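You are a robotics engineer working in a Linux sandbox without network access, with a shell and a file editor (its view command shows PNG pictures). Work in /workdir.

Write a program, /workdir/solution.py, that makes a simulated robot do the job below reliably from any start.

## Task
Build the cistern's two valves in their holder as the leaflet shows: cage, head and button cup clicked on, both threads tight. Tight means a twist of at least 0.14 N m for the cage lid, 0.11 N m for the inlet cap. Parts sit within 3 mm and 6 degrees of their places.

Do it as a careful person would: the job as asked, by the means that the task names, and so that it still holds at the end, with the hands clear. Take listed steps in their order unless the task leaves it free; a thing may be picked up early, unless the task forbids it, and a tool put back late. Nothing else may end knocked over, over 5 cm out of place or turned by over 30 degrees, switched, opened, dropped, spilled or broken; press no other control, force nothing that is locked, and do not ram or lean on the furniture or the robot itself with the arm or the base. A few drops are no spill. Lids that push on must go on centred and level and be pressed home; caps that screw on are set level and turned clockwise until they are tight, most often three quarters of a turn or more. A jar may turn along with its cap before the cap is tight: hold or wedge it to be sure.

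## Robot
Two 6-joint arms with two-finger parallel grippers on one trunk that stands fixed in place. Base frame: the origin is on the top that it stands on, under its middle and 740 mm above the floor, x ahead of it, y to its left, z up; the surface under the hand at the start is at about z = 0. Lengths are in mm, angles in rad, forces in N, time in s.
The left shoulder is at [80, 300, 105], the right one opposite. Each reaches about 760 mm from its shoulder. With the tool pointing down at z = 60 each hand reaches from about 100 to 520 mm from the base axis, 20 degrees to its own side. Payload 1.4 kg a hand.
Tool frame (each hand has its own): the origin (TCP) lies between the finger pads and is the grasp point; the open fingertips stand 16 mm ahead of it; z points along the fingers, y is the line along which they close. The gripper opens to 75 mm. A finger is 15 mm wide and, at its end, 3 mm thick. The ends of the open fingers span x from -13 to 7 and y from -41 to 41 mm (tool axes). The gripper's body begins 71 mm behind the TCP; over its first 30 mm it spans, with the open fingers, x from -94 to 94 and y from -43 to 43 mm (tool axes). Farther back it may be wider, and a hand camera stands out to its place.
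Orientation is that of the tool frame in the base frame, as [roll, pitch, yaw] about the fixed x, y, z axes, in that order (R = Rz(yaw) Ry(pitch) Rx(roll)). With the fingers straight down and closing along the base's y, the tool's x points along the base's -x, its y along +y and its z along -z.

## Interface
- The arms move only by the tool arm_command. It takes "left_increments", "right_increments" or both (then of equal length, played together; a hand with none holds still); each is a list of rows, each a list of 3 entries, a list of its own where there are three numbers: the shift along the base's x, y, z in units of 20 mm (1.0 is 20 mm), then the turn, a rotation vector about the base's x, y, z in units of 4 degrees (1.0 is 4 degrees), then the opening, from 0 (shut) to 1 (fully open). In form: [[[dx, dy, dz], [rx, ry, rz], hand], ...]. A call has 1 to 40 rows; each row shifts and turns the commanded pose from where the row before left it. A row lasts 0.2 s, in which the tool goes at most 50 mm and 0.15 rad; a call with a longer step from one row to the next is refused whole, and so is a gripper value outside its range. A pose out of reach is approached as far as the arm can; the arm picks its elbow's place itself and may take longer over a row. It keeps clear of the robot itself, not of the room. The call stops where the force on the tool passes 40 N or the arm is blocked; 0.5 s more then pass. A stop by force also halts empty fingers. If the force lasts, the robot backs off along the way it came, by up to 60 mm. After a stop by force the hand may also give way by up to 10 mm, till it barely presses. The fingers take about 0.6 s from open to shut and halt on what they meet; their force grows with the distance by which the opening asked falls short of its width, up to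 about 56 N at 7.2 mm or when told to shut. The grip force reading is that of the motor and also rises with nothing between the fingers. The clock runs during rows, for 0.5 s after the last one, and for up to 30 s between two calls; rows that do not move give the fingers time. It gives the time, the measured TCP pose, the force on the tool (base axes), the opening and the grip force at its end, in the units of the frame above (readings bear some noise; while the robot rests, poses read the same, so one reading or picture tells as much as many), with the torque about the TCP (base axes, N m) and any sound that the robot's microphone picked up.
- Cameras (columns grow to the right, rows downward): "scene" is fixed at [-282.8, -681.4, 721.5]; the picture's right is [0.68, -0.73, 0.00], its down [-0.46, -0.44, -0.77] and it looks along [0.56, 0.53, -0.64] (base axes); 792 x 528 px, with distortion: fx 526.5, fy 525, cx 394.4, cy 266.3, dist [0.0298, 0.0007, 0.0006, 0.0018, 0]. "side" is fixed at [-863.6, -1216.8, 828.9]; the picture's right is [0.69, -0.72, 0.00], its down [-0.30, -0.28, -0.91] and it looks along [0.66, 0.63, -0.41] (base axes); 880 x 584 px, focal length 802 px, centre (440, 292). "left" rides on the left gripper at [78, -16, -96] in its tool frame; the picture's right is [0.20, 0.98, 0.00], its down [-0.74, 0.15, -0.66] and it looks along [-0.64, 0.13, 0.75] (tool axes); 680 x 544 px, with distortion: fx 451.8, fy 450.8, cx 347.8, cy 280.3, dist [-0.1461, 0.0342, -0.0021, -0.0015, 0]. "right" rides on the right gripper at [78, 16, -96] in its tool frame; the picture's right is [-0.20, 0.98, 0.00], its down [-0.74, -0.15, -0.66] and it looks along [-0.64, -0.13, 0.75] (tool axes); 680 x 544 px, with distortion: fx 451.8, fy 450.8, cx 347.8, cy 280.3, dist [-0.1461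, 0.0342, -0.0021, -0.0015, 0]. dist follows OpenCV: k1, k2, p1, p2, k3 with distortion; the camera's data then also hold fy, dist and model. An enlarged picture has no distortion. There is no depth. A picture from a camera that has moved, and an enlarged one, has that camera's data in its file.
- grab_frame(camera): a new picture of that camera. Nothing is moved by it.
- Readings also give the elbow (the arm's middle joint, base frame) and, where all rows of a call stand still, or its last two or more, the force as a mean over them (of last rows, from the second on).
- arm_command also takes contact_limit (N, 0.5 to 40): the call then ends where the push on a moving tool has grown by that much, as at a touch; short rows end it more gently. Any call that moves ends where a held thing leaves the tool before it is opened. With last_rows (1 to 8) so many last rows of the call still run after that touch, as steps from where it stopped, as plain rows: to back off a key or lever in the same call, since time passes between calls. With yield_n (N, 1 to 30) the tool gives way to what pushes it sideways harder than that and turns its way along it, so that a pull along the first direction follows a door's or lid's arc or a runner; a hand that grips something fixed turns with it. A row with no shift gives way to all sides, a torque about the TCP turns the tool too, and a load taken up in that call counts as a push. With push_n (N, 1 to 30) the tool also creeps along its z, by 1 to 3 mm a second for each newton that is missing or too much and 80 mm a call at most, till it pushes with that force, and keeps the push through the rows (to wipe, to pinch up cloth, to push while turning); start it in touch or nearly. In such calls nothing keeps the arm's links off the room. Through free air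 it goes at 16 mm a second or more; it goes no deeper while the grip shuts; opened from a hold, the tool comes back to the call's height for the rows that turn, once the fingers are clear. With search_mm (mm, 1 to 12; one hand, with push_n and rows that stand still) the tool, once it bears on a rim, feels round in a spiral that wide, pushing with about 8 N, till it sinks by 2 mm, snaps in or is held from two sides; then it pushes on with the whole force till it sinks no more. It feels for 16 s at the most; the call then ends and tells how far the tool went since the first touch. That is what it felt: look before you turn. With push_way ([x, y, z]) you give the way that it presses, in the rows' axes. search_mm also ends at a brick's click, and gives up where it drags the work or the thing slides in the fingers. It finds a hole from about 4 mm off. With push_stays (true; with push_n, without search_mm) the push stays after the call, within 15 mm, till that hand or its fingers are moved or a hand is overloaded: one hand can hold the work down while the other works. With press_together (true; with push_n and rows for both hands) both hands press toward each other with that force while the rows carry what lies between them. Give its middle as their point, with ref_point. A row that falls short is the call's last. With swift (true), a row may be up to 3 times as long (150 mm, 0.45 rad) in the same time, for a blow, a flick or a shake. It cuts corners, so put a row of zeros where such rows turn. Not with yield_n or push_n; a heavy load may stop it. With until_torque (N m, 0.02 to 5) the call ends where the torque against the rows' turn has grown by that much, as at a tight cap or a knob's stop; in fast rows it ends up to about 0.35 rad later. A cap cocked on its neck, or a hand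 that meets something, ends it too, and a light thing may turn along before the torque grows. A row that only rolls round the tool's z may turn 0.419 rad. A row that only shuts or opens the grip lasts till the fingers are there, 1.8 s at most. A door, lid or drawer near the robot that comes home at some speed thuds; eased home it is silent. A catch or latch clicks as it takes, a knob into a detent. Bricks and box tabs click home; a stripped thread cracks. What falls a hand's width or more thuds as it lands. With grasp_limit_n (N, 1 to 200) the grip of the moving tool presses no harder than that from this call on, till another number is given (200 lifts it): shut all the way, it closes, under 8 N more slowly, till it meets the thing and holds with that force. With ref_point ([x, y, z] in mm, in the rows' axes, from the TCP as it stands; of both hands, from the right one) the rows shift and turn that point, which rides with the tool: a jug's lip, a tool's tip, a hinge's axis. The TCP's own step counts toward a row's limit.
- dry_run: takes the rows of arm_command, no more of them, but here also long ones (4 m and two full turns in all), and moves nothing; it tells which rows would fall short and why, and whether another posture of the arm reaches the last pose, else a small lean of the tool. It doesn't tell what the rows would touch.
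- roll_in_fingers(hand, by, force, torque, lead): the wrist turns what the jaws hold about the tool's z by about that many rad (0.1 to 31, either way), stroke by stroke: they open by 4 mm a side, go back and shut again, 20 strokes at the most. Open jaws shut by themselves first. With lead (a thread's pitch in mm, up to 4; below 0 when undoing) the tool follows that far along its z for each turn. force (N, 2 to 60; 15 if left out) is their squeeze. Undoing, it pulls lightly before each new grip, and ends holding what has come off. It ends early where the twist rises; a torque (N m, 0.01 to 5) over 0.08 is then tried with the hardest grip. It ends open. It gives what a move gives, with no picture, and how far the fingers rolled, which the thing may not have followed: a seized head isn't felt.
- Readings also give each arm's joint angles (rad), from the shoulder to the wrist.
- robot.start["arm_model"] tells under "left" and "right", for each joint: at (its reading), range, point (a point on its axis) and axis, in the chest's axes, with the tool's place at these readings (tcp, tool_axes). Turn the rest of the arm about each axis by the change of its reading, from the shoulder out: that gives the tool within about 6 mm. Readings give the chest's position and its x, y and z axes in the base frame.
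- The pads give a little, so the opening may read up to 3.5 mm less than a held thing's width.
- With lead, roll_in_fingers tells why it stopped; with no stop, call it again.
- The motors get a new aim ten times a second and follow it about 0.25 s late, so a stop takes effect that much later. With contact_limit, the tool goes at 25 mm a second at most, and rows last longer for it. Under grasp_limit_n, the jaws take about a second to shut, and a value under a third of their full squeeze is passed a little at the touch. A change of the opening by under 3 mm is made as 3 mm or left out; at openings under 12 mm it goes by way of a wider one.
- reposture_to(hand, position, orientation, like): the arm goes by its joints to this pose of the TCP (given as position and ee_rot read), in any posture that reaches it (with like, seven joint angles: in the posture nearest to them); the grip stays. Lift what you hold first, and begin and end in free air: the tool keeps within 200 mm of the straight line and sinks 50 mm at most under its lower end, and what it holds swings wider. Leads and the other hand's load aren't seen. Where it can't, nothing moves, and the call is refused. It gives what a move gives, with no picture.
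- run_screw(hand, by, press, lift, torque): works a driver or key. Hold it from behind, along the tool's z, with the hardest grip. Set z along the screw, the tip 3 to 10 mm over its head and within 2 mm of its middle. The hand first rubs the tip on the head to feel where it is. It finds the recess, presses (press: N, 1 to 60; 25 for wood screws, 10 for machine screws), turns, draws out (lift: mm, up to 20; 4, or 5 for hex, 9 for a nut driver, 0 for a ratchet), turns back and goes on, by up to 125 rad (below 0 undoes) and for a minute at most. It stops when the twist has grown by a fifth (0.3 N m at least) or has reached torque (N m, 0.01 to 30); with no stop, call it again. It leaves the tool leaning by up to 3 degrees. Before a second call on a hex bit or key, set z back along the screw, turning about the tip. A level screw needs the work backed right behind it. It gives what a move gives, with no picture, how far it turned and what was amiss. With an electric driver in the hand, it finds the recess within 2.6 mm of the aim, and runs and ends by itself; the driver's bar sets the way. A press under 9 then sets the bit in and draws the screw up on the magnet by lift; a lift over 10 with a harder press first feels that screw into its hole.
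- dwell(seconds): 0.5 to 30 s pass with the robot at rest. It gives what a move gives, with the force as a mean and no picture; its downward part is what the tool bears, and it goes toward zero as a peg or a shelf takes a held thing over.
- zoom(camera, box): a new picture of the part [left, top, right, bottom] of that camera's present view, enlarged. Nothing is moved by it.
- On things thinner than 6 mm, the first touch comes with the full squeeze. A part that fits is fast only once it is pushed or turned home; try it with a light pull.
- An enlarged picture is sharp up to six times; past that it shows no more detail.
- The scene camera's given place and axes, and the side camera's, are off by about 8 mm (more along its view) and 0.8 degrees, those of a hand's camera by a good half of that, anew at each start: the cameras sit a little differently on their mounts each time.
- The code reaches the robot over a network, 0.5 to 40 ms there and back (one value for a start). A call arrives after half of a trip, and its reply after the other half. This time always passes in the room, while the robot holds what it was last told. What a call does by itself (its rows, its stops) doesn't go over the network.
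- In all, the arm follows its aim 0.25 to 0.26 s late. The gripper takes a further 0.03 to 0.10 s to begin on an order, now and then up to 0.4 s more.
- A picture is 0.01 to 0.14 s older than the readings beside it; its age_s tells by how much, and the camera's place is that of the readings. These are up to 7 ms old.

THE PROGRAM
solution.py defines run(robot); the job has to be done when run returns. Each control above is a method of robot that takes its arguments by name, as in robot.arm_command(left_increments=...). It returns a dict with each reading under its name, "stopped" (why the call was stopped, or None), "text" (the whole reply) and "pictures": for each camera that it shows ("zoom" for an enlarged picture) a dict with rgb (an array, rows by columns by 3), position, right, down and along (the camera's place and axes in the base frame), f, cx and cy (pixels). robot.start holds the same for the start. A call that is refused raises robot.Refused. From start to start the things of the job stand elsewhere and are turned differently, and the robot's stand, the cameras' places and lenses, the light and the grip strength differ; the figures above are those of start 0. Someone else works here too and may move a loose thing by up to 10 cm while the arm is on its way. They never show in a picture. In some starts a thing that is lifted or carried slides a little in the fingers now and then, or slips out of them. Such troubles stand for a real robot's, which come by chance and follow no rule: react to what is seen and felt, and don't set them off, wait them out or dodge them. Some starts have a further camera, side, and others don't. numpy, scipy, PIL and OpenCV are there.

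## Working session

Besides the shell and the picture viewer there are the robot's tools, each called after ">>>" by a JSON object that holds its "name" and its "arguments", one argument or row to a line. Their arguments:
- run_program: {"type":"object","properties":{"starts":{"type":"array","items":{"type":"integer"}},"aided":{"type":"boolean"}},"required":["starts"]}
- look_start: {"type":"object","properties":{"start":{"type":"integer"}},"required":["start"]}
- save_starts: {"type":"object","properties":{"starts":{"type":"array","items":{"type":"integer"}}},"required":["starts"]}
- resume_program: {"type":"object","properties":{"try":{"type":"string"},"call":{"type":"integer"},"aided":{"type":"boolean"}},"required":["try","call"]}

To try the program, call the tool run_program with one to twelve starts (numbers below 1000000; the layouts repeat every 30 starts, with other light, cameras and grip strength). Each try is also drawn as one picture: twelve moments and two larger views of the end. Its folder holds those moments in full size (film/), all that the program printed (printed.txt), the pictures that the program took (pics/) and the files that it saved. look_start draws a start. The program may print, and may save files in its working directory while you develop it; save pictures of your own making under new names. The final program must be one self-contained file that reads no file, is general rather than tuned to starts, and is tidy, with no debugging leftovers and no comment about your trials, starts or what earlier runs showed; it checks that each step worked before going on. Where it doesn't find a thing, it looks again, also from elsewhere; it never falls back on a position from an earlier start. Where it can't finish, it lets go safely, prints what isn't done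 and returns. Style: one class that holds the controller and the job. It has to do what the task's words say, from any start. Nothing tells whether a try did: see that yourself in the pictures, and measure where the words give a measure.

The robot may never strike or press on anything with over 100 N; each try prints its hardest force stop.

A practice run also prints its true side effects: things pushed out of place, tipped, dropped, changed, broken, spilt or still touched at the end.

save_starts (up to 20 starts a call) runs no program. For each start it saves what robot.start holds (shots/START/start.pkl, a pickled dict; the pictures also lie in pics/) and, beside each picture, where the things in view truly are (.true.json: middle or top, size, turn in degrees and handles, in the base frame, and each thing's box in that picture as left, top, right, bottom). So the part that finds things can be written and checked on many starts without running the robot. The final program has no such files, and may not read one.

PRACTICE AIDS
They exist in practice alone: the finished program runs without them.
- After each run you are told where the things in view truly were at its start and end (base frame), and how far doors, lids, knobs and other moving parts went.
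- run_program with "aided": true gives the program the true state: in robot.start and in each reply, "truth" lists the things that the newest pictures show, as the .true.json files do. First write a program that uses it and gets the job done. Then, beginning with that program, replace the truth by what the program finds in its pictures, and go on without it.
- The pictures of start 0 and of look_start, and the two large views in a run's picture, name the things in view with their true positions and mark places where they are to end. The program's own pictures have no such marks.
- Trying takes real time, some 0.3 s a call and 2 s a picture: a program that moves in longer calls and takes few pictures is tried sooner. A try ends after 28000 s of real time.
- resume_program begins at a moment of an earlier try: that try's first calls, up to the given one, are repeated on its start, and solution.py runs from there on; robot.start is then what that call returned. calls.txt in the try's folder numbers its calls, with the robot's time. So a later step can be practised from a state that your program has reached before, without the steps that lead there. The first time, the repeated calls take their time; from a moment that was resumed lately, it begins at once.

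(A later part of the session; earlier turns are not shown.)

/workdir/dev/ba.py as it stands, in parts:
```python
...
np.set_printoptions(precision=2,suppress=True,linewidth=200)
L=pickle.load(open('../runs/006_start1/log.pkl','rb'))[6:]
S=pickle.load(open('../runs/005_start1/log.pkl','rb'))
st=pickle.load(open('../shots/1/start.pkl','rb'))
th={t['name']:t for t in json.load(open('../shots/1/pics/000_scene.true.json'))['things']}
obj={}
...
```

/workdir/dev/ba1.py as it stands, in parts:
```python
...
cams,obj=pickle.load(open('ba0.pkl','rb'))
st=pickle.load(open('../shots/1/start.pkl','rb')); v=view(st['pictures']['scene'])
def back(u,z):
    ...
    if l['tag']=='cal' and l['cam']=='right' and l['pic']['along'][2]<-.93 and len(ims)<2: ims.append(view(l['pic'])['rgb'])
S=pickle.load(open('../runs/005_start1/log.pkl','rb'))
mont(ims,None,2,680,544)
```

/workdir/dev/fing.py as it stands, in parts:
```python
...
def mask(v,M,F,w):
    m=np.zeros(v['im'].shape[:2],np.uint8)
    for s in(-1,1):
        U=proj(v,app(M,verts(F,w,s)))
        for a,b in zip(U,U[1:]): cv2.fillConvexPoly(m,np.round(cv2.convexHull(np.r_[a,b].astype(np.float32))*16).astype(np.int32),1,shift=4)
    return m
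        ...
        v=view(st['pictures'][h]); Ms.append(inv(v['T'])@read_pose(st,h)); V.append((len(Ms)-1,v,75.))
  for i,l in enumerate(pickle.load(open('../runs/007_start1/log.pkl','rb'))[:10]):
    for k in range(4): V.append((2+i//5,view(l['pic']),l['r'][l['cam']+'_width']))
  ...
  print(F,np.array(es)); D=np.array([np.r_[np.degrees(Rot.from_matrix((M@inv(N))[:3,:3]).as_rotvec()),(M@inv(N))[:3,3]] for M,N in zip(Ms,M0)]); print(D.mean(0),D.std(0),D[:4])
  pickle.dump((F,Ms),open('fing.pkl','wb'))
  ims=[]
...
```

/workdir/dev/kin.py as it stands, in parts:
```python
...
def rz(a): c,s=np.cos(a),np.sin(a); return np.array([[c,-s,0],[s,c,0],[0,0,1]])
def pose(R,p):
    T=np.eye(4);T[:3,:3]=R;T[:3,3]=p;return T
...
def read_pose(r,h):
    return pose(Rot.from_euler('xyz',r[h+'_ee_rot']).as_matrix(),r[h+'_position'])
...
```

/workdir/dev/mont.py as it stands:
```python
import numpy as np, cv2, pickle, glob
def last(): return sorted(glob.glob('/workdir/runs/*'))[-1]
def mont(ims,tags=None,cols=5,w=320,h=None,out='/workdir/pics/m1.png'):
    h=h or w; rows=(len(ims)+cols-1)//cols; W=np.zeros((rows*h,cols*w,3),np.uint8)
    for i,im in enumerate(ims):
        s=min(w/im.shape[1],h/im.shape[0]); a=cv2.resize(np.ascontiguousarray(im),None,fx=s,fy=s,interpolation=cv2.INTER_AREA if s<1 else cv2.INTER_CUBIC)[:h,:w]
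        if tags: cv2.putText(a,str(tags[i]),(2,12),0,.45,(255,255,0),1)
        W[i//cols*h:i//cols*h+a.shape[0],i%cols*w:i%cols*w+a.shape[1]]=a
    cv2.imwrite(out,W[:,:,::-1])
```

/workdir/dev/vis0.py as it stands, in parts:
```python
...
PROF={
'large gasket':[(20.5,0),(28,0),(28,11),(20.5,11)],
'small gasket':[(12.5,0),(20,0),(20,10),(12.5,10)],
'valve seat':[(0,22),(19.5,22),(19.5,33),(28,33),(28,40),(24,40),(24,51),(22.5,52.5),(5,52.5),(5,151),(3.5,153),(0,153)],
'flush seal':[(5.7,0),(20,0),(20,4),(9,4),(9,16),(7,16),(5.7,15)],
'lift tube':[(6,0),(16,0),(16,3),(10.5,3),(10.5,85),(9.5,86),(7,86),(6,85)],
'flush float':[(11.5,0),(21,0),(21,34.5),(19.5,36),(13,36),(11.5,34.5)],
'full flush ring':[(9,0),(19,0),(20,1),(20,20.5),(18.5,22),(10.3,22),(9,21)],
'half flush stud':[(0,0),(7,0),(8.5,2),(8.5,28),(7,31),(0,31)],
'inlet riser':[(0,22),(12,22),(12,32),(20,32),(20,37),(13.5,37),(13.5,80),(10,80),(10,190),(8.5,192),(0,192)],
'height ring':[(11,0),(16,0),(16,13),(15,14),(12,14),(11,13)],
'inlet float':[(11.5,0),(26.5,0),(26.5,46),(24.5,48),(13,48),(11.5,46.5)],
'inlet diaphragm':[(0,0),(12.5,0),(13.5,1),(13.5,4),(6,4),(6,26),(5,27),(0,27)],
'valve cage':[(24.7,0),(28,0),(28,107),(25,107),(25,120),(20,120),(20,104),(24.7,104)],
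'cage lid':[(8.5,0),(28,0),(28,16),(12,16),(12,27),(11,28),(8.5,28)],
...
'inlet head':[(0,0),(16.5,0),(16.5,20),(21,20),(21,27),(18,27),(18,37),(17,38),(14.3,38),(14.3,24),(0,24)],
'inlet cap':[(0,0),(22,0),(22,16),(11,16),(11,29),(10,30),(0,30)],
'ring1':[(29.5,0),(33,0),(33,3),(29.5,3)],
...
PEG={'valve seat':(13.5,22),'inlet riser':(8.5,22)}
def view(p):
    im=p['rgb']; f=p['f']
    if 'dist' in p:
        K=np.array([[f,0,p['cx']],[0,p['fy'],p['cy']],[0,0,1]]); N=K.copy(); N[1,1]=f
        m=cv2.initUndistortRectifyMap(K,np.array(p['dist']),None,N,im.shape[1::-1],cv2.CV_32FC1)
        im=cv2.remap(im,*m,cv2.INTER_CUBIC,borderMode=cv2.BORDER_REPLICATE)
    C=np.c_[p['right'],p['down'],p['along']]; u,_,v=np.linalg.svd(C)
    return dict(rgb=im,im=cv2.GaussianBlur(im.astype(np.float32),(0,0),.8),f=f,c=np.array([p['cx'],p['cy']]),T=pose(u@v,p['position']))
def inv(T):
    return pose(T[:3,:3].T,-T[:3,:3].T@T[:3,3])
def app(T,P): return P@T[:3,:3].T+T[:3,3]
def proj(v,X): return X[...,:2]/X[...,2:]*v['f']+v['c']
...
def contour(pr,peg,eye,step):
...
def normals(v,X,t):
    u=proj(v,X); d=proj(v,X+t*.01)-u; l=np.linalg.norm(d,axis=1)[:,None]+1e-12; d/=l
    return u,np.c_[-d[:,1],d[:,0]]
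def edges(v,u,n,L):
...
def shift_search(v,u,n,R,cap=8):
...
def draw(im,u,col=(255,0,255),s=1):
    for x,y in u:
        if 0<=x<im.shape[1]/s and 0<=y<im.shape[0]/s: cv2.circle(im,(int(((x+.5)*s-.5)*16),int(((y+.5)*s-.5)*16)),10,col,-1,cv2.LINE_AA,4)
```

View /workdir/pics/m1.png

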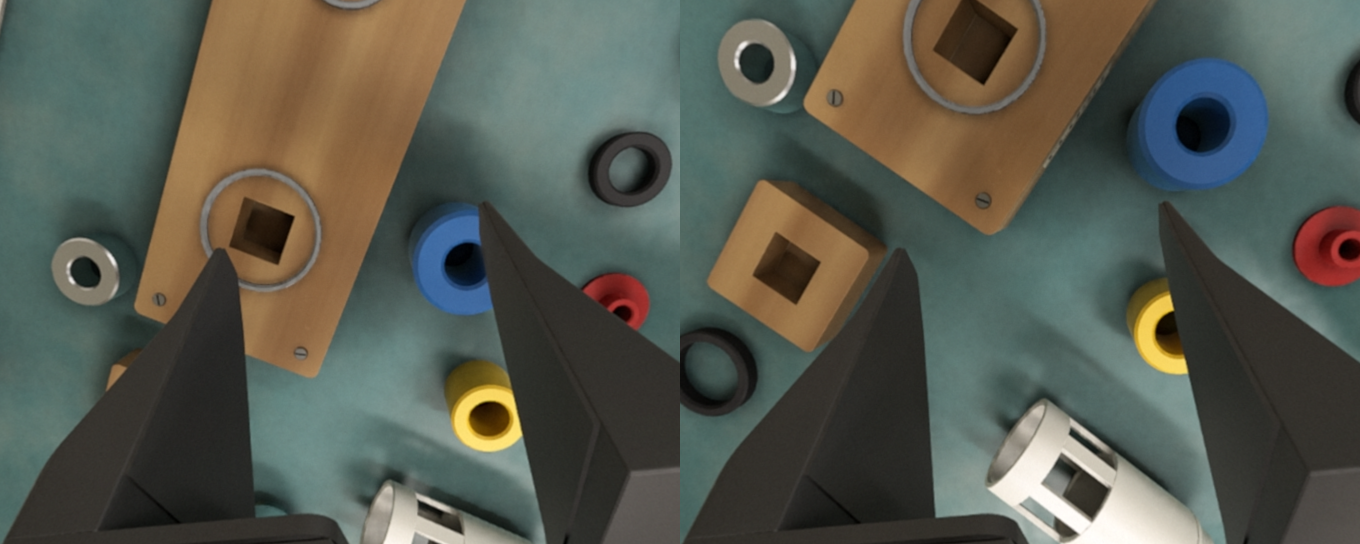

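```bash
cd /workdir/dev; cat > ba2.py <<'E'
from vis0 import *
from mont import *
import fing, json, sys, os
np.set_printoptions(precision=2,suppress=True,linewidth=200)
F,Ms=pickle.load(open('fing.pkl','rb')); HE={'left':Ms[2],'right':Ms[3]}
L=pickle.load(open('../runs/006_start1/log.pkl','rb'))[6:]+[l for l in pickle.load(open('../runs/007_start1/log.pkl','rb')) if l['tag']=='cal']
S=pickle.load(open('../runs/005_start1/log.pkl','rb'))
st=pickle.load(open('../shots/1/start.pkl','rb'))
th={t['name']:t for t in json.load(open('../shots/1/pics/000_scene.true.json'))['things']}
obj={n:pose(rz(np.radians(t['yaw'])),[*t['centre'][:2],0]) for n,t in th.items() if t['tilt']==0}
prior={n:O[:2,3].copy() for n,O in obj.items()}
obj['inlet cap']=pose(np.eye(3),[190.7,-436.4,0]); obj['holder']=pose(rz(.015),[395,-316,0])
def lying(n,a,b):
    z=np.array(b,float)-a; z/=np.linalg.norm(z); x=np.cross([0,0,1],z); x/=np.linalg.norm(x); return pose(np.c_[x,np.cross(z,x),z],np.array(th[n]['centre'])-z*th[n]['size'][2]/2)
obj['inlet riser']=lying('inlet riser',[0,0,0],[np.cos(np.radians(96)),np.sin(np.radians(96)),-.07])
obj['valve cage']=lying('valve cage',[0,0,0],[np.cos(np.radians(86+90*0)),np.sin(np.radians(86)),0])
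# holder: half width, half length, height, socket y, socket halves, ring radii, ring height, screws
HP=np.array([55,140,35,70,14.5,9.5,29.5,33,21.5,25,3,44,128,4.5])
def holder_pts(p,A):
    w,l,h,sy,s1,s2,a1,b1,a2,b2,rh,cx,cy,cr=p; out=np.zeros((len(A),3)); t=out.copy(); k,u=A[:,0].astype(int),A[:,1]
    C=[(0,sy,a1,h+rh),(0,sy,b1,h+rh),(0,sy,b1,h),(0,sy,a1,h),(0,-sy,a2,h+rh),(0,-sy,b2,h+rh),(0,-sy,b2,h),(0,-sy,a2,h)]+[(i*cx,j*cy,cr,h+1) for i in(-1,1) for j in(-1,1)]
    G=[]
    for (a,b,y,m) in ((w,l,0,6),(s1,s1,sy,1),(s2,s2,-sy,1)):
        G+=[([s*a,y-b+m,h],[s*a,y+b-m,h]) for s in(-1,1)]+[([-a+m,y+s*b,h],[a-m,y+s*b,h]) for s in(-1,1)]
    G+=[([s*w,-l+6,0],[s*w,l-6,0]) for s in(-1,1)]+[([-w+6,s*l,0],[w-6,s*l,0]) for s in(-1,1)]
    C=np.array(C);G=np.array(G,float); c=k<12; q=C[k[c]]; a=u[c]*2*np.pi
    out[c]=np.c_[q[:,0]+q[:,2]*np.cos(a),q[:,1]+q[:,2]*np.sin(a),q[:,3]]; t[c]=np.c_[-np.sin(a),np.cos(a),0*a]
    g=G[k[~c]-12]; out[~c]=g[:,0]+(g[:,1]-g[:,0])*u[~c,None]; t[~c]=g[:,1]-g[:,0]
    return out,t/np.linalg.norm(t,axis=1)[:,None]
HA=np.vstack([np.c_[np.full(m,k),(np.arange(m)+.5)/m] for k,m in enumerate([80]*8+[12]*4+[100,100,50,50]+[15]*8+[50,50,25,25])])
def holder_contour(eye):
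    P,t=holder_pts(HP,HA); k=HA[:,0]; c=np.where((k<4)[:,None],[0,HP[3],0],[0,-HP[3],0]); out=((P-c)[:,:2]*(eye-P)[:,:2]).sum(1)>0
    ok=np.ones(len(P),bool); ok&=~(np.isin(k,(2,6))&~out); ok&=~(np.isin(k,(3,7))&out)
    ok&=~((k==24)&(eye[0]>-HP[0]-20)|(k==25)&(eye[0]<HP[0]+20)|(k==26)&(eye[1]>-HP[1]-20)|(k==27)&(eye[1]<HP[1]+20))
    return P[ok],t[ok],HA[ok]
PR={n:np.array(p,float) for n,p in PROF.items()}; PG={n:np.array(p,float) for n,p in PEG.items()}
cams=[pickle.load(open('ba0.pkl','rb'))[0][0]]; views=[(0,view(l['pic']),l['tag']) for l in S]; meta=[None]
for l in L:
    v=view(l['pic']); h=l['cam']
    if not l['zoom']: cams.append(read_pose(l['r'],h)@inv(HE[h])); meta.append(l)
    v['mask']=cv2.dilate(fing.mask(v,HE[h],F,75.),np.ones((int(v['f']/45),)*2,np.uint8))
    if not l['zoom']: v['mask'][470:]=1
    views.append((len(cams)-1,v,l['tag']))
cams0=[c.copy() for c in cams]
def outl(v,T,n,px=5):
    M=inv(T)@obj[n]; X=app(M,np.array([0,0,20.])); H,W=v['im'].shape[:2]; u=proj(v,X); m=v['f']/X[2]*(160 if n in('holder','inlet riser','valve seat','valve cage') else 30)
    if X[2]<60 or not(-m<u[0]<W+m and -m<u[1]<H+m): return
    P,t,A=holder_contour(inv(M)[:3,3]) if n=='holder' else contour(PR[n],PG.get(n),inv(M)[:3,3],max(.7,px*X[2]/v['f']))
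    X=app(M,P); u,nn=normals(v,X,t@M[:3,:3].T); ok=(u[:,0]>3)&(u[:,1]>3)&(u[:,0]<W-4)&(u[:,1]<H-4)&(X[:,2]>50)
    if 'mask' in v: ok[ok]=v['mask'][u[ok,1].astype(int),u[ok,0].astype(int)]==0
    if ok.sum()>5: return P[ok],X[ok],u[ok],nn[ok],A[ok]
def ties(pr):
    ids=-np.ones(pr.shape,int); n=0
    for c in(0,1):
        for i in range(len(pr)):
            if pr[i,c]==0: continue
            if i and pr[i,c]==pr[i-1,c]: ids[i,c]=ids[i-1,c]
            elif i==len(pr)-1 and pr[i,c]==pr[0,c]: ids[i,c]=ids[0,c]
            else: ids[i,c]=n; n+=1
    return ids,n
if os.path.exists('ba2.pkl') and len(sys.argv)>1:
    cams,obj,HP,PR_,PG=pickle.load(open('ba2.pkl','rb')); sched=eval(sys.argv[1])
    for n in PR:
        if n not in sys.argv[2:]: PR[n]=PR_[n]
else:
  sched=[(12,0),(10,0),(8,0),(6,0),(6,1),(5,1),(4,1),(4,1),(3,1),(3,1)]
  for c in range(1,len(cams)):
    v=[w for k,w,_ in views if k==c][0]; o=[x for x in (outl(v,cams[c],n,3) for n in obj) if x]
    d,s=shift_search(v,np.vstack([x[2] for x in o]),np.vstack([x[3] for x in o]),45)
    cams[c]=cams[c]@pose(Rot.from_rotvec([d[1]/v['f'],-d[0]/v['f'],0]).as_matrix(),[0,0,0])
TI={n:ties(np.array(PROF[n],float)) for n in PR}; off={};N=6*len(cams)
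for n in obj: off[n]=N; N+=6+(len(HP) if n=='holder' else TI[n][1]+2)
for Ls,shape in sched:
    H=np.zeros((N,N)); b=np.zeros(N); es={}
    for c,v,tag in views:
        z=v['f']>900
        if z and not shape: continue
        for n in obj:
            x=outl(v,cams[c],n,4)
            if not x: continue
            P,X,u,nn,A=x; l=Ls*(1.6 if z else 1); o,g=edges(v,u,nn,l); w=np.minimum(g/(5 if z else 10),1)**2/(1+(o/(l*.3))**2)**2; es.setdefault(c,[]).append(np.c_[abs(o)/(1.6 if z else 1),w])
            a=np.c_[nn,-(nn*X[:,:2]).sum(1)/X[:,2]]*v['f']/X[:,2:]; ao=a@(inv(cams[c])@obj[n])[:3,:3]
            if n=='holder': Js=np.array([((holder_pts(HP+e,A)[0]-P)*ao).sum(1) for e in np.eye(len(HP))]).T
            else:
                ids,m=TI[n]; Js=np.zeros((len(P),m+2)); rev=A[:,0]>=0; ar=ao[:,0]*np.cos(A[:,3])+ao[:,1]*np.sin(A[:,3]); R=np.arange(len(P))
                for vi,wt in((A[:,0].astype(int),1-A[:,2]),(A[:,1].astype(int),A[:,2])):
                    for col,gg in((0,ar),(1,ao[:,2])):
                        k=rev&(ids[vi,col]>=0); np.add.at(Js,(R[k],ids[vi,col][k]),(wt*gg)[k])
                if n in PG: Js[~rev,m]=((P[:,:2]*ao[:,:2]).sum(1)/PG[n][0])[~rev]
                Js*=1 if z else .0
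            J=np.c_[-np.cross(X,a),-a,np.cross(P,ao),ao,Js]; I=np.r_[6*c+np.arange(6),off[n]+np.arange(6+Js.shape[1])]
            H[np.ix_(I,I)]+=J.T*w@J; b[I]+=J.T*w@o
    D=np.full(N,20. if shape else 1e9)
    for c in range(len(cams)): D[6*c:6*c+6]=np.array([1e4]*3+[.3]*3)*Ls
    for n in obj:
        i=off[n]; D[i:i+6]=[1e4]*3+[1]*3 if n in('inlet riser','valve cage') else [1e13,1e13,1e4,1,1,1e9]
        if n in prior: D[i+3:i+5]+=300; b[i+3:i+5]+=300*(obj[n][:2,:2].T@(prior[n]-obj[n][:2,3]))
    d=np.linalg.solve(H+np.diag(D),b); ex=lambda e:pose(Rot.from_rotvec(e[:3]).as_matrix(),e[3:6])
    for c in range(len(cams)): cams[c]=cams[c]@ex(d[6*c:6*c+6])
    for n in obj:
        e=d[off[n]:]; obj[n]=obj[n]@ex(e[:6])
        if n=='holder': HP=HP+e[6:6+len(HP)]
        else:
            ids,m=TI[n]; PR[n]=PR[n]+np.where(ids>=0,e[6:][ids],0)
            if n in PG: PG[n][0]+=e[6+m]
    ee={c:np.average(np.vstack(e)[:,0],weights=np.vstack(e)[:,1]+1e-9) for c,e in es.items()}; print(Ls,np.median(list(ee.values())).round(2),end='; ')
print(); print('bad',[(c,round(e,2)) for c,e in ee.items() if e>1.5*np.median(list(ee.values()))])
pickle.dump((cams,obj,HP,PR,PG),open('ba2.pkl','wb'))
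pickle.dump([(m['cam'],m['r'],m['cmd'],view(m['pic'])['T'],cams[c],ee.get(c,9),H[6*c:6*c+6,6*c:6*c+6]) for c,m in enumerate(meta) if m],open('ba2cams.pkl','wb'))
print(HP,obj['holder'][:3,3],PG)
for n in obj:
    if n!='holder': print(n,(obj[n][:2,3]-prior[n]) if n in prior else obj[n][:3,2:].T.ravel(),[tuple(map(float,p)) for p in PR[n].round(1)])
ims=[]
for c,v,tag in views:
    if v['f']>900 and c>0 and not tag.startswith(('flush 2','flush 7','inlet 2','inlet 7')) or tag in('half flush stud','flush seal','flush float','inlet float','small gasket','inlet riser'):
        n=tag if c==0 else tag[:-3]; x=outl(v,cams[c],n,9)
        if x:
            im=v['rgb'].copy(); draw(im,x[2]); a,e=np.maximum(x[2].min(0)-12,0).astype(int),(x[2].max(0)+12).astype(int); ims.append(im[a[1]:e[1],a[0]:e[0]])
mont(ims,None,6,300)
E
time python3 ba2.py
```

```text
Traceback (most recent call last):
  File "/workdir/dev/ba2.py", line 68, in <module>
    v=[w for k,w,_ in views if k==c][0]; o=[x for x in (outl(v,cams[c],n,3) for n in obj) if x]
                                                       ^^^^^^^^^^^^^^^^^^^^^^^^^^^^^^^^^^
  File "/workdir/dev/ba2.py", line 68, in <genexpr>
    v=[w for k,w,_ in views if k==c][0]; o=[x for x in (outl(v,cams[c],n,3) for n in obj) if x]
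                                                        ~~~~^^^^^^^^^^^^^^^
  File "/workdir/dev/ba2.py", line 48, in outl
    P,t,A=holder_contour(inv(M)[:3,3]) if n=='holder' else contour(PR[n],PG.get(n),inv(M)[:3,3],max(.7,px*X[2]/v['f']))
                                                           ~~~~~~~^^^^^^^^^^^^^^^^^^^^^^^^^^^^^^^^^^^^^^^^^^^^^^^^^^^^^
  File "/workdir/dev/vis0.py", line 59, in contour
    if peg:
       ^^^
ValueError: The truth value of an array with more than one element is ambiguous. Use a.any() or a.all()

real	0m1.866s
user	0m1.698s
sys	0m0.747s
```

View /workdir/pics/m1.png

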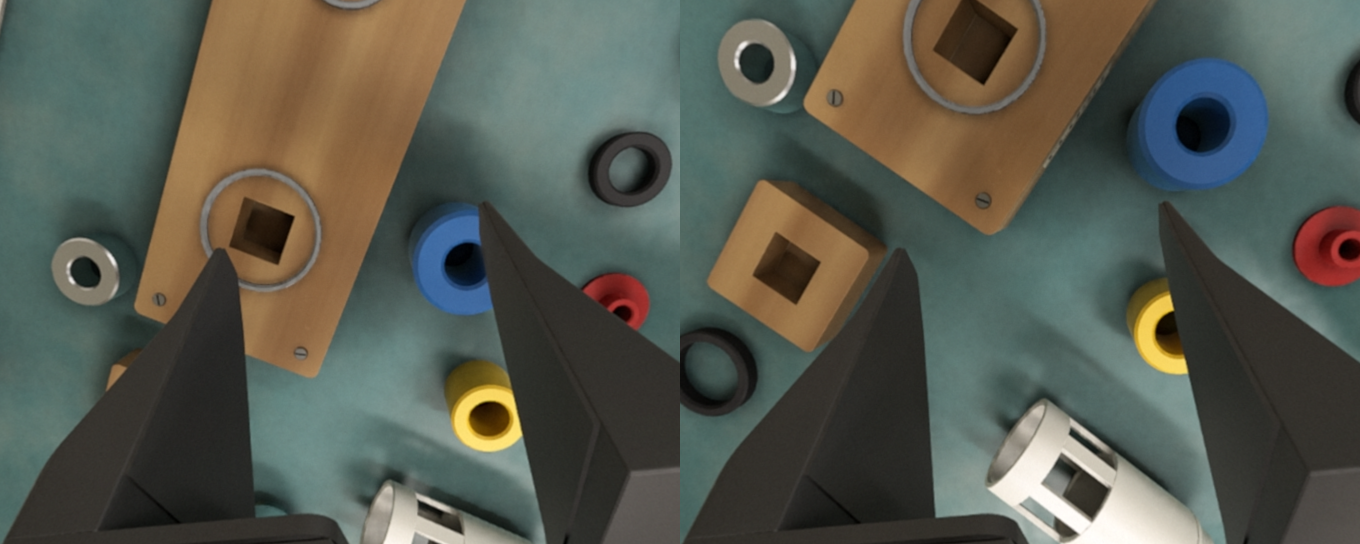

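```bash
cd /workdir/dev; sed -i 's/    if peg:/    if peg is not None:/' vis0.py; python3 - <<'E'
s=open('ba2.py').read()
s=s.replace("TI={n:ties","""  for n,dz in (('inlet riser',-.07),('valve cage',0)):
    res=[]
    for a in np.radians(np.arange(0,360,3)):
        obj[n]=lying(n,[0,0,0],[np.cos(a),np.sin(a),dz]); sc=0
        for c,v,tag in views:
            if tag.startswith(n) and v['f']<900 or c==0 and tag==n:
                x=outl(v,cams[c],n,4)
                if x: sc+=np.minimum(edges(v,x[2],x[3],3)[1],10).mean()
        res.append((sc,a))
    a=max(res)[1]; print(n,np.degrees(a)); obj[n]=lying(n,[0,0,0],[np.cos(a),np.sin(a),dz])
TI={n:ties""")
open('ba2.py','w').write(s)
E
time python3 ba2.py
```

```text
inlet riser 93.0
valve cage 174.0
12 1.63; 10 1.35; 8 1.1; 6 0.85; 6 0.83; 5 0.67; 4 0.55; 4 0.53; 3 0.42; 3 0.42; 
bad []
[ 55.27 139.45  35.65  69.38  14.25   8.61  29.73  32.44  21.57  23.98   2.64  43.95 127.84   4.23] [ 392.89 -318.47    0.  ] {'valve seat': array([12.87, 22.  ]), 'inlet riser': array([ 8.53, 22.  ])}
large gasket [-0.13  0.15] [(20.9, 0.0), (27.9, 0.0), (27.9, 9.6), (20.9, 9.6)]
valve seat [ 0.03 -0.3 ] [(0.0, 21.6), (19.8, 21.6), (19.8, 32.7), (28.1, 32.7), (28.1, 39.7), (23.6, 39.7), (23.6, 50.7), (23.2, 51.6), (5.2, 51.6), (5.2, 151.0), (3.5, 153.0), (0.0, 153.0)]
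flush seal [ 0.08 -0.01] [(5.5, 0.0), (20.8, 0.0), (20.8, 3.4), (9.2, 3.4), (9.2, 15.7), (6.3, 15.7), (5.5, 15.0)]
lift tube [-0.16 -0.05] [(5.5, 0.0), (17.0, 0.0), (17.0, 3.6), (10.9, 3.6), (10.9, 84.8), (9.7, 85.5), (6.0, 85.5), (5.5, 84.9)]
flush float [0.51 0.13] [(11.7, 0.0), (21.4, 0.0), (21.4, 34.2), (20.0, 35.8), (13.1, 35.8), (11.7, 34.2)]
full flush ring [-0.08  0.04] [(9.3, 0.0), (19.7, 0.0), (20.4, 0.6), (20.4, 20.2), (19.4, 22.0), (10.5, 22.0), (9.3, 20.8)]
half flush stud [-0.06 -0.06] [(0.0, 0.0), (6.3, 0.0), (8.9, 2.4), (8.9, 29.0), (7.7, 30.5), (0.0, 30.5)]
small gasket [-0.11 -0.02] [(12.6, 0.0), (19.7, 0.0), (19.7, 9.7), (12.6, 9.7)]
height ring [-0.18  0.17] [(11.4, 0.0), (16.3, 0.0), (16.3, 13.4), (15.3, 14.2), (12.0, 14.2), (11.4, 12.9)]
inlet float [ 0.02 -0.12] [(11.3, 0.0), (26.9, 0.0), (26.9, 45.3), (24.5, 47.8), (13.1, 47.8), (11.3, 46.1)]
inlet diaphragm [ 0.03 -0.03] [(0.0, 0.0), (12.6, 0.0), (13.2, 0.7), (13.2, 4.0), (6.0, 4.0), (6.0, 25.1), (4.7, 26.4), (0.0, 26.4)]
cage lid [-0.05  0.  ] [(8.9, 0.0), (27.9, 0.0), (27.9, 15.5), (12.5, 15.5), (12.5, 26.2), (11.6, 27.6), (8.9, 27.6)]
button cup [0.04 0.27] [(0.0, 0.0), (16.9, 0.0), (16.9, 13.0), (24.6, 13.0), (24.6, 26.0), (24.4, 26.4), (22.6, 26.4), (21.6, 25.7), (21.6, 14.7), (0.0, 14.7)]
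inlet head [ 0.08 -0.18] [(0.0, 0.0), (15.9, 0.0), (15.9, 19.8), (21.0, 19.8), (21.0, 25.8), (17.9, 25.8), (17.9, 36.8), (17.0, 37.8), (14.8, 37.8), (14.8, 23.8), (0.0, 23.8)]
inlet cap [  -0.      0.      1.    192.13 -433.94   -0.  ] [(0.0, 0.0), (22.0, 0.0), (22.0, 16.7), (10.9, 16.7), (10.9, 30.4), (10.2, 30.0), (0.0, 30.0)]
inlet riser [  -0.08    0.99   -0.06  483.02 -599.25   20.21] [(0.0, 21.1), (12.0, 21.1), (12.0, 31.9), (20.4, 31.9), (20.4, 35.0), (13.4, 35.0), (13.4, 80.1), (10.2, 80.1), (10.2, 190.2), (8.8, 192.4), (0.0, 192.4)]
valve cage [ -1.     0.07   0.01 264.11 -98.04  27.44] [(24.6, 0.0), (28.0, 0.0), (28.0, 106.5), (23.9, 106.5), (23.9, 119.8), (20.1, 119.8), (20.1, 104.0), (24.6, 104.0)]
real	0m37.156s
user	0m36.742s
sys	0m1.132s
```

View /workdir/pics/m1.png

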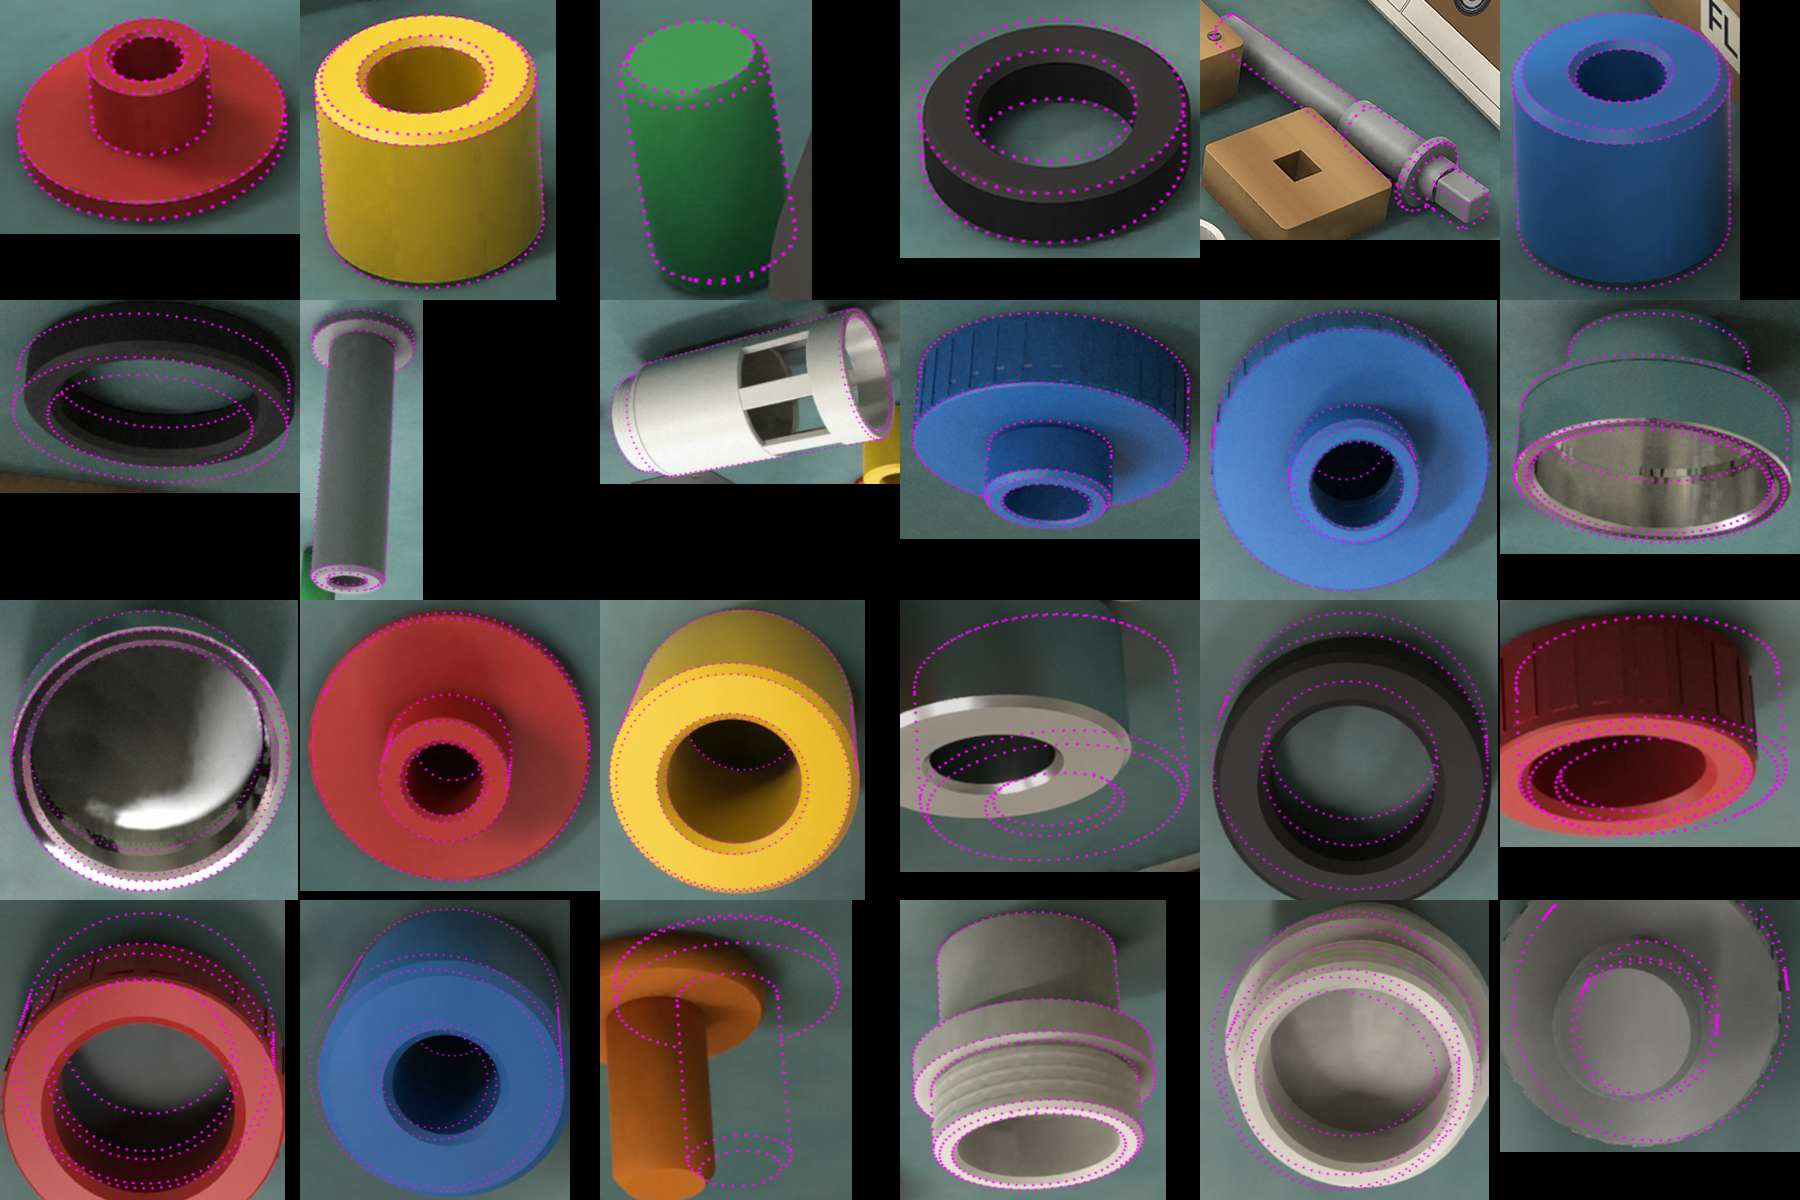

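```bash
cd /workdir/dev; cat > t1.py <<'E'
from vis0 import *
from mont import *
np.set_printoptions(precision=2,suppress=True,linewidth=200)
L=pickle.load(open('../runs/006_start1/log.pkl','rb'))[6:]
for a,b in zip(L[::2],L[1::2]):
    v,z=view(a['pic']),view(b['pic']); k=z['f']/v['f']
    A=np.array([[1/k,0,v['c'][0]-z['c'][0]/k],[0,1/k,v['c'][1]-z['c'][1]/k]])
    w=cv2.warpAffine(v['im'].mean(2),A,(680,544),flags=cv2.INTER_CUBIC|cv2.WARP_INVERSE_MAP); zz=cv2.GaussianBlur(z['im'].mean(2),(0,0),k*.7)
    W=np.eye(2,3,dtype=np.float32); _,W=cv2.findTransformECC(w,zz,W,cv2.MOTION_TRANSLATION)
    print(a['tag'],round(k,1),W[:,2]/k,a['pic']['age_s'],b['pic']['age_s'],z['T'][:3,3]-v['T'][:3,3],end=' | ')
E
python3 t1.py; cat >> ba2.py <<'E'
ims=[]
for c,v,tag in views:
    if v['f']<900 and tag in('inlet diaphragm 27','full flush ring 27','small gasket 70','height ring 27','large gasket 27','inlet head 70'):
        im=v['rgb'].copy()
        for n in obj:
            x=outl(v,cams[c],n,5)
            if x: draw(im,x[2])
        ims.append(im[:400])
mont(ims,None,3,600,353,out='../pics/m2.png')
E
python3 ba2.py "[(3,1)]" >/dev/null
```

```text
large gasket 27 4.1 [0.36 0.14] 0.122 0.108 [0. 0. 0.] | valve seat 27 1.7 [0.22 0.16] 0.127 0.114 [0. 0. 0.] | lift tube 27 2.7 [0.28 0.01] 0.133 0.12 [0. 0. 0.] | valve cage 27 2.3 [0.28 0.11] 0.105 0.125 [0. 0. 0.] | valve cage 70 1.6 [0.27 0.08] 0.123 0.119 [0. 0. 0.] | cage lid 27 4.0 [0.51 0.02] 0.106 0.126 [ 0.  -0.1  0. ] | cage lid 70 3.1 [0.25 0.18] 0.112 0.132 [0. 0. 0.] | button cup 27 4.2 [0.57 0.1 ] 0.118 0.114 [0.  0.2 0. ] | button cup 70 3.3 [0.07 0.07] 0.133 0.13 [-0.1  0.1  0.2] | flush seal 70 3.9 [0.25 0.16] 0.115 0.135 [0. 0. 0.] | flush float 70 3.6 [0.31 0.21] 0.12 0.106 [0. 0. 0.] | full flush ring 27 4.6 [0.47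 0.47] 0.115 0.135 [0. 0. 0.] | small gasket 70 4.0 [0.27 0.25] 0.109 0.119 [0. 0. 0.] | inlet riser 27 1.6 [ 0.34 -0.06] 0.128 0.115 [ 0.   0.  -0.1] | inlet riser 70 1.1 [ 0.49 -0.19] 0.136 0.122 [0.  0.1 0. ] | height ring 27 5.3 [0.28 0.28] 0.111 0.121 [-0.1  0.   0. ] | height ring 70 4.4 [0.39 0.32] 0.117 0.127 [0.  0.1 0.1] | inlet float 70 3.1 [0.78 0.06] 0.123 0.11 [0. 0. 0.] | inlet diaphragm 27 5.7 [ 0.62 -0.05] 0.129 0.116 [0. 0. 0.] | inlet head 27 4.5 [0.37 0.24] 0.134 0.111 [0. 0. 0.] | inlet head 70 3.7 [0.25 0.29] 0.107 0.117 [0. 0. 0.] | inlet cap 70 2.9 [0.56 0.22] 0.135 0.122 [0. 0. 0.] | flush 27 3.6 [0.5  0.35] 0.109 0.106 [0.1 0.  0. ] | flush 70 2.7 [0.3  0.18] 0.125 0.135 [0. 0. 0.] | inlet 27 3.5 [0.43 0.18] 0.12 0.13 [0. 0. 0.] | inlet 70 2.7 [0.35 0.1 ] 0.116 0.136 [0. 0. 0.] | 
```

View /workdir/pics/m2.png

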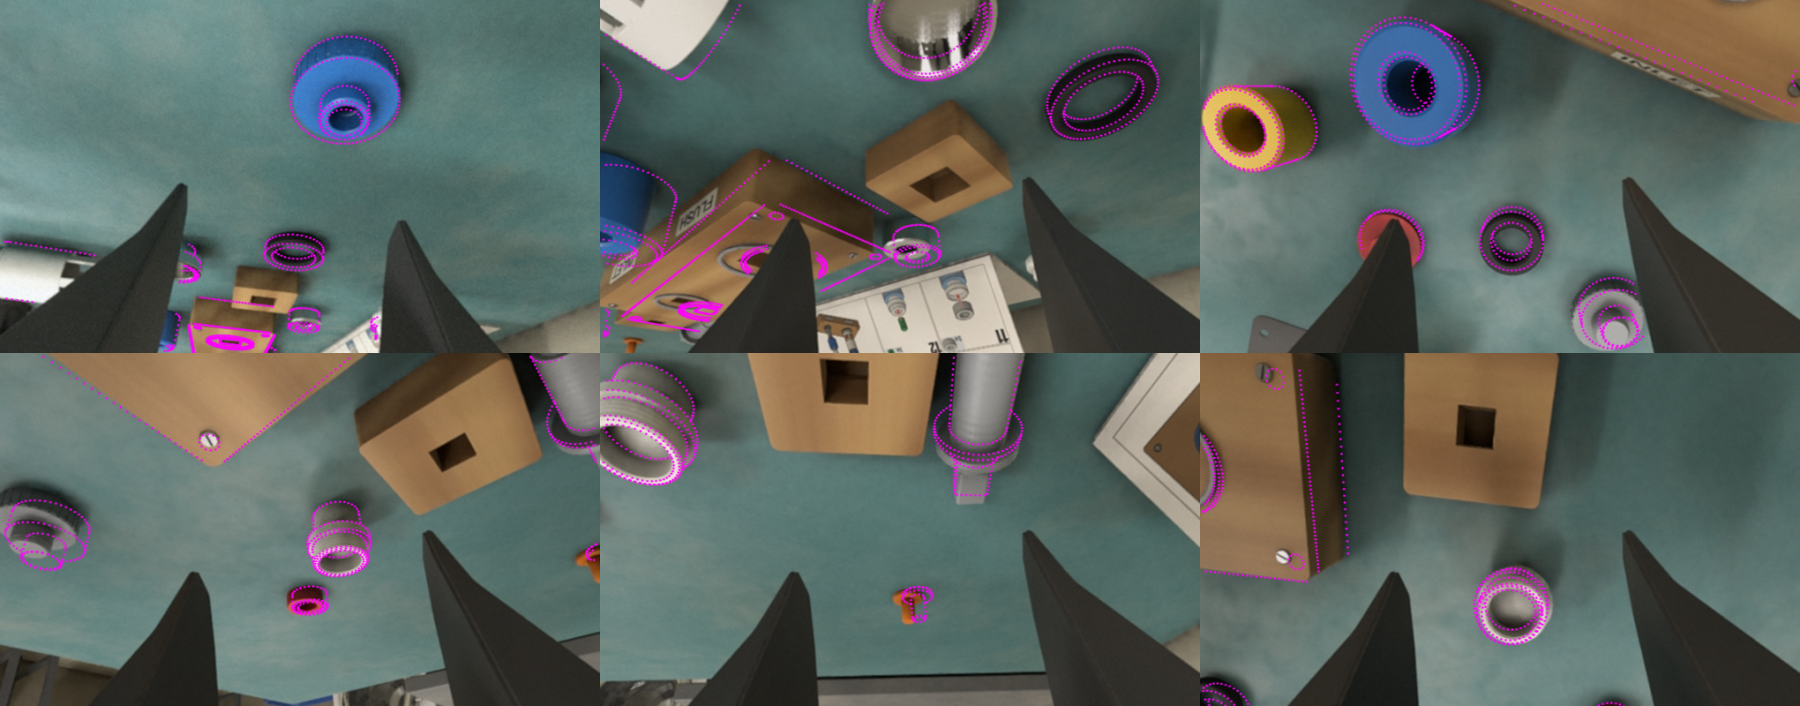

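```bash
cd /workdir/dev; sed -i "s/c=np.array(\[p\['cx'\],p\['cy'\]\]),T/c=np.array([p['cx'],p['cy']])-.5,T/" vis0.py; python3 fing.py | head -18 | tail -6 | cut -c1-60; python3 - <<'E'
s=open('ba2.py').read()
s=s.replace("TI={n:ties","""def refit(v,T,Lss):
    for Ls in Lss:
        J=[];r=[];w=[]
        for n in obj:
            x=outl(v,T,n,5)
            if not x: continue
            P,X,u,nn,A=x; off,g=edges(v,u,nn,Ls); a=np.c_[nn,-(nn*X[:,:2]).sum(1)/X[:,2]]*v['f']/X[:,2:]
            J.append(-np.c_[np.cross(X,a),a]); r.append(off); w.append(np.minimum(g/10,1)**2/(1+(off/(Ls*.5))**2))
        J,r,w=np.vstack(J),np.concatenate(r),np.concatenate(w)
        dx=np.linalg.solve(J.T*w@J+np.diag([1e3]*3+[.03]*3),J.T*w@r); T=T@pose(Rot.from_rotvec(dx[:3]).as_matrix(),dx[3:])
    return T,np.mean(w*(abs(r)<.7))
if os.environ.get('RE'):
  rng=np.random.default_rng(0); Q=[]
  for c in range(1,len(cams)):
    v=[w for k,w,_ in views if k==c][0]; best=refit(v,cams[c],(2,2)); q0=best[1]
    for T in (cams[c],)*2+(cams0[c],)*4:
        T=T@pose(rz(rng.normal()*.03),rng.normal(size=3)*[2,2,6]); o=[x for x in (outl(v,T,n,4) for n in obj) if x]
        d,s=shift_search(v,np.vstack([x[2] for x in o]),np.vstack([x[3] for x in o]),45)
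        T=T@pose(Rot.from_rotvec([d[1]/v['f'],-d[0]/v['f'],0]).as_matrix(),[0,0,0])
        best=max(best,refit(v,T,(24,20,16,12,8,6,4,3,2,2)),key=lambda x:x[1])
    cams[c]=best[0]; Q.append((q0,best[1]))
  print(np.array(Q).T)
TI={n:ties""")
open('ba2.py','w').write(s)
E
time RE=1 python3 ba2.py "[(4,0),(4,1),(4,1),(3,1),(3,1),(3,1),(2,1),(2,1)]" 'large gasket' 'small gasket' 'inlet cap' 'inlet diaphragm' 'height ring'
```

```text
 [-13.38   5.33 -30.95   0.9    7.71]
 [-50.47   5.13 -66.82   3.55  23.45]
 [-57.3    3.81 -95.     3.24  24.45]] [0.16 0.17 0.23 0.19 
 0.13 0.38 0.19 0.14 0.2  0.18 0.14 0.21 0.15 0.17 0.18 0.14
 0.28 0.28 1.54 1.54 1.54 1.54 0.16 0.16 0.16 0.16 0.17 0.17
[ 0.01  0.03  0.05  0.19 -0.82 -0.15] [0.18 0.14 0.26 2.65 3
[[0.3  0.3  0.35 0.32 0.56 0.26 0.61 0.29 0.37 0.24 0.55 0.15 0.24 0.26 0.38 0.28 0.18 0.16 0.32 0.18 0.16 0.18 0.18 0.19 0.14 0.14 0.3  0.33 0.28 0.3  0.34 0.28 0.34 0.37 0.3  0.27 0.33 0.28 0.19
  0.35 0.31 0.33 0.3  0.52 0.29 0.33 0.35 0.29 0.3  0.28 0.34 0.14 0.15 0.1  0.16 0.18 0.16 0.32 0.26 0.15 0.14 0.22 0.14 0.29 0.18 0.13 0.21 0.23 0.21 0.24 0.16 0.12 0.16 0.14 0.3  0.3  0.22 0.37
  0.21 0.14 0.21 0.15 0.21 0.12 0.17 0.17 0.19 0.25 0.19 0.2  0.13 0.16 0.24 0.12 0.22 0.23]
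 [0.35 0.34 0.38 0.33 0.56 0.42 0.61 0.29 0.37 0.53 0.56 0.26 0.37 0.36 0.38 0.28 0.32 0.25 0.43 0.26 0.17 0.26 0.33 0.25 0.29 0.28 0.3  0.36 0.33 0.3  0.43 0.28 0.36 0.37 0.33 0.27 0.35 0.28 0.2
  0.38 0.31 0.35 0.31 0.52 0.29 0.33 0.37 0.33 0.35 0.31 0.35 0.33 0.3  0.25 0.28 0.26 0.28 0.41 0.39 0.27 0.34 0.36 0.27 0.38 0.29 0.36 0.25 0.45 0.36 0.36 0.36 0.31 0.32 0.3  0.36 0.3  0.37 0.37
  0.32 0.35 0.32 0.29 0.27 0.29 0.28 0.33 0.4  0.42 0.34 0.32 0.27 0.3  0.32 0.31 0.35 0.33]]
4 0.49; 4 0.48; 4 0.47; 3 0.38; 3 0.37; 3 0.37; 2 0.27; 2 0.26; 
bad []
[ 55.28 138.74  36.71  68.86  14.04   8.52  29.68  32.1   21.48  23.87   2.46  43.71 127.71   4.39] [ 392.16 -319.7     0.  ] {'valve seat': array([12.72, 22.  ]), 'inlet riser': array([ 8.35, 22.  ])}
large gasket [-0.09  0.08] [(21.6, 0.0), (27.5, 0.0), (27.5, 11.2), (21.6, 11.2)]
valve seat [-0.   -0.11] [(0.0, 21.9), (19.6, 21.9), (19.6, 32.6), (28.1, 32.6), (28.1, 39.6), (23.4, 39.6), (23.4, 50.9), (23.1, 51.3), (5.2, 51.3), (5.2, 151.0), (3.5, 153.0), (0.0, 153.0)]
flush seal [0.03 0.18] [(5.5, 0.0), (20.9, 0.0), (20.9, 3.4), (9.2, 3.4), (9.2, 15.8), (6.3, 15.8), (5.5, 15.1)]
lift tube [-0.15 -0.01] [(5.4, 0.0), (17.1, 0.0), (17.1, 3.3), (10.9, 3.3), (10.9, 84.2), (9.7, 85.7), (6.2, 85.7), (5.4, 84.9)]
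flush float [0.38 0.11] [(11.6, 0.0), (21.5, 0.0), (21.5, 34.4), (20.0, 36.0), (13.1, 36.0), (11.6, 34.5)]
full flush ring [ 0.05 -0.03] [(9.3, 0.0), (19.6, 0.0), (20.7, 0.8), (20.7, 20.4), (19.6, 22.0), (10.7, 22.0), (9.3, 20.9)]
half flush stud [-0.2  -0.03] [(0.0, 0.0), (6.8, 0.0), (8.9, 2.3), (8.9, 29.2), (7.7, 30.7), (0.0, 30.7)]
small gasket [ 0.09 -0.08] [(12.6, 0.0), (19.7, 0.0), (19.7, 10.2), (12.6, 10.2)]
height ring [-0.07  0.14] [(11.1, 0.0), (16.2, 0.0), (16.2, 12.7), (15.0, 14.0), (12.0, 14.0), (11.1, 12.8)]
inlet float [-0.07  0.04] [(11.3, 0.0), (26.9, 0.0), (26.9, 45.3), (24.5, 47.9), (13.1, 47.9), (11.3, 46.1)]
inlet diaphragm [ 0.02 -0.06] [(0.0, 0.0), (12.6, 0.0), (13.3, 0.8), (13.3, 3.8), (6.0, 3.8), (6.0, 25.4), (4.7, 26.4), (0.0, 26.4)]
cage lid [-0.04 -0.02] [(9.0, 0.0), (28.0, 0.0), (28.0, 15.5), (13.0, 15.5), (13.0, 26.5), (11.7, 27.8), (9.0, 27.8)]
button cup [ 0.07 -0.1 ] [(0.0, 0.0), (17.0, 0.0), (17.0, 13.3), (24.6, 13.3), (24.6, 26.7), (24.6, 26.7), (22.8, 26.7), (21.5, 25.5), (21.5, 14.9), (0.0, 14.9)]
inlet head [-0.  -0.1] [(0.0, 0.0), (15.9, 0.0), (15.9, 19.8), (21.0, 19.8), (21.0, 25.9), (17.9, 25.9), (17.9, 36.9), (17.0, 37.8), (14.8, 37.8), (14.8, 23.7), (0.0, 23.7)]
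inlet cap [  -0.      0.      1.    192.5  -432.13   -0.  ] [(0.0, 0.0), (22.3, 0.0), (22.3, 15.3), (10.9, 15.3), (10.9, 28.9), (10.1, 28.8), (0.0, 28.8)]
inlet riser [  -0.09    0.99   -0.07  483.54 -598.9    21.24] [(0.0, 19.8), (12.4, 19.8), (12.4, 31.5), (20.0, 31.5), (20.0, 34.9), (14.0, 34.9), (14.0, 79.8), (10.6, 79.8), (10.6, 190.0), (9.2, 192.3), (0.0, 192.3)]
valve cage [ -1.     0.06   0.   263.82 -98.22  27.74] [(25.0, 0.0), (28.0, 0.0), (28.0, 106.3), (23.3, 106.3), (23.3, 119.7), (20.2, 119.7), (20.2, 104.0), (25.0, 104.0)]
real	2m18.283s
user	2m18.879s
sys	0m0.556s
```

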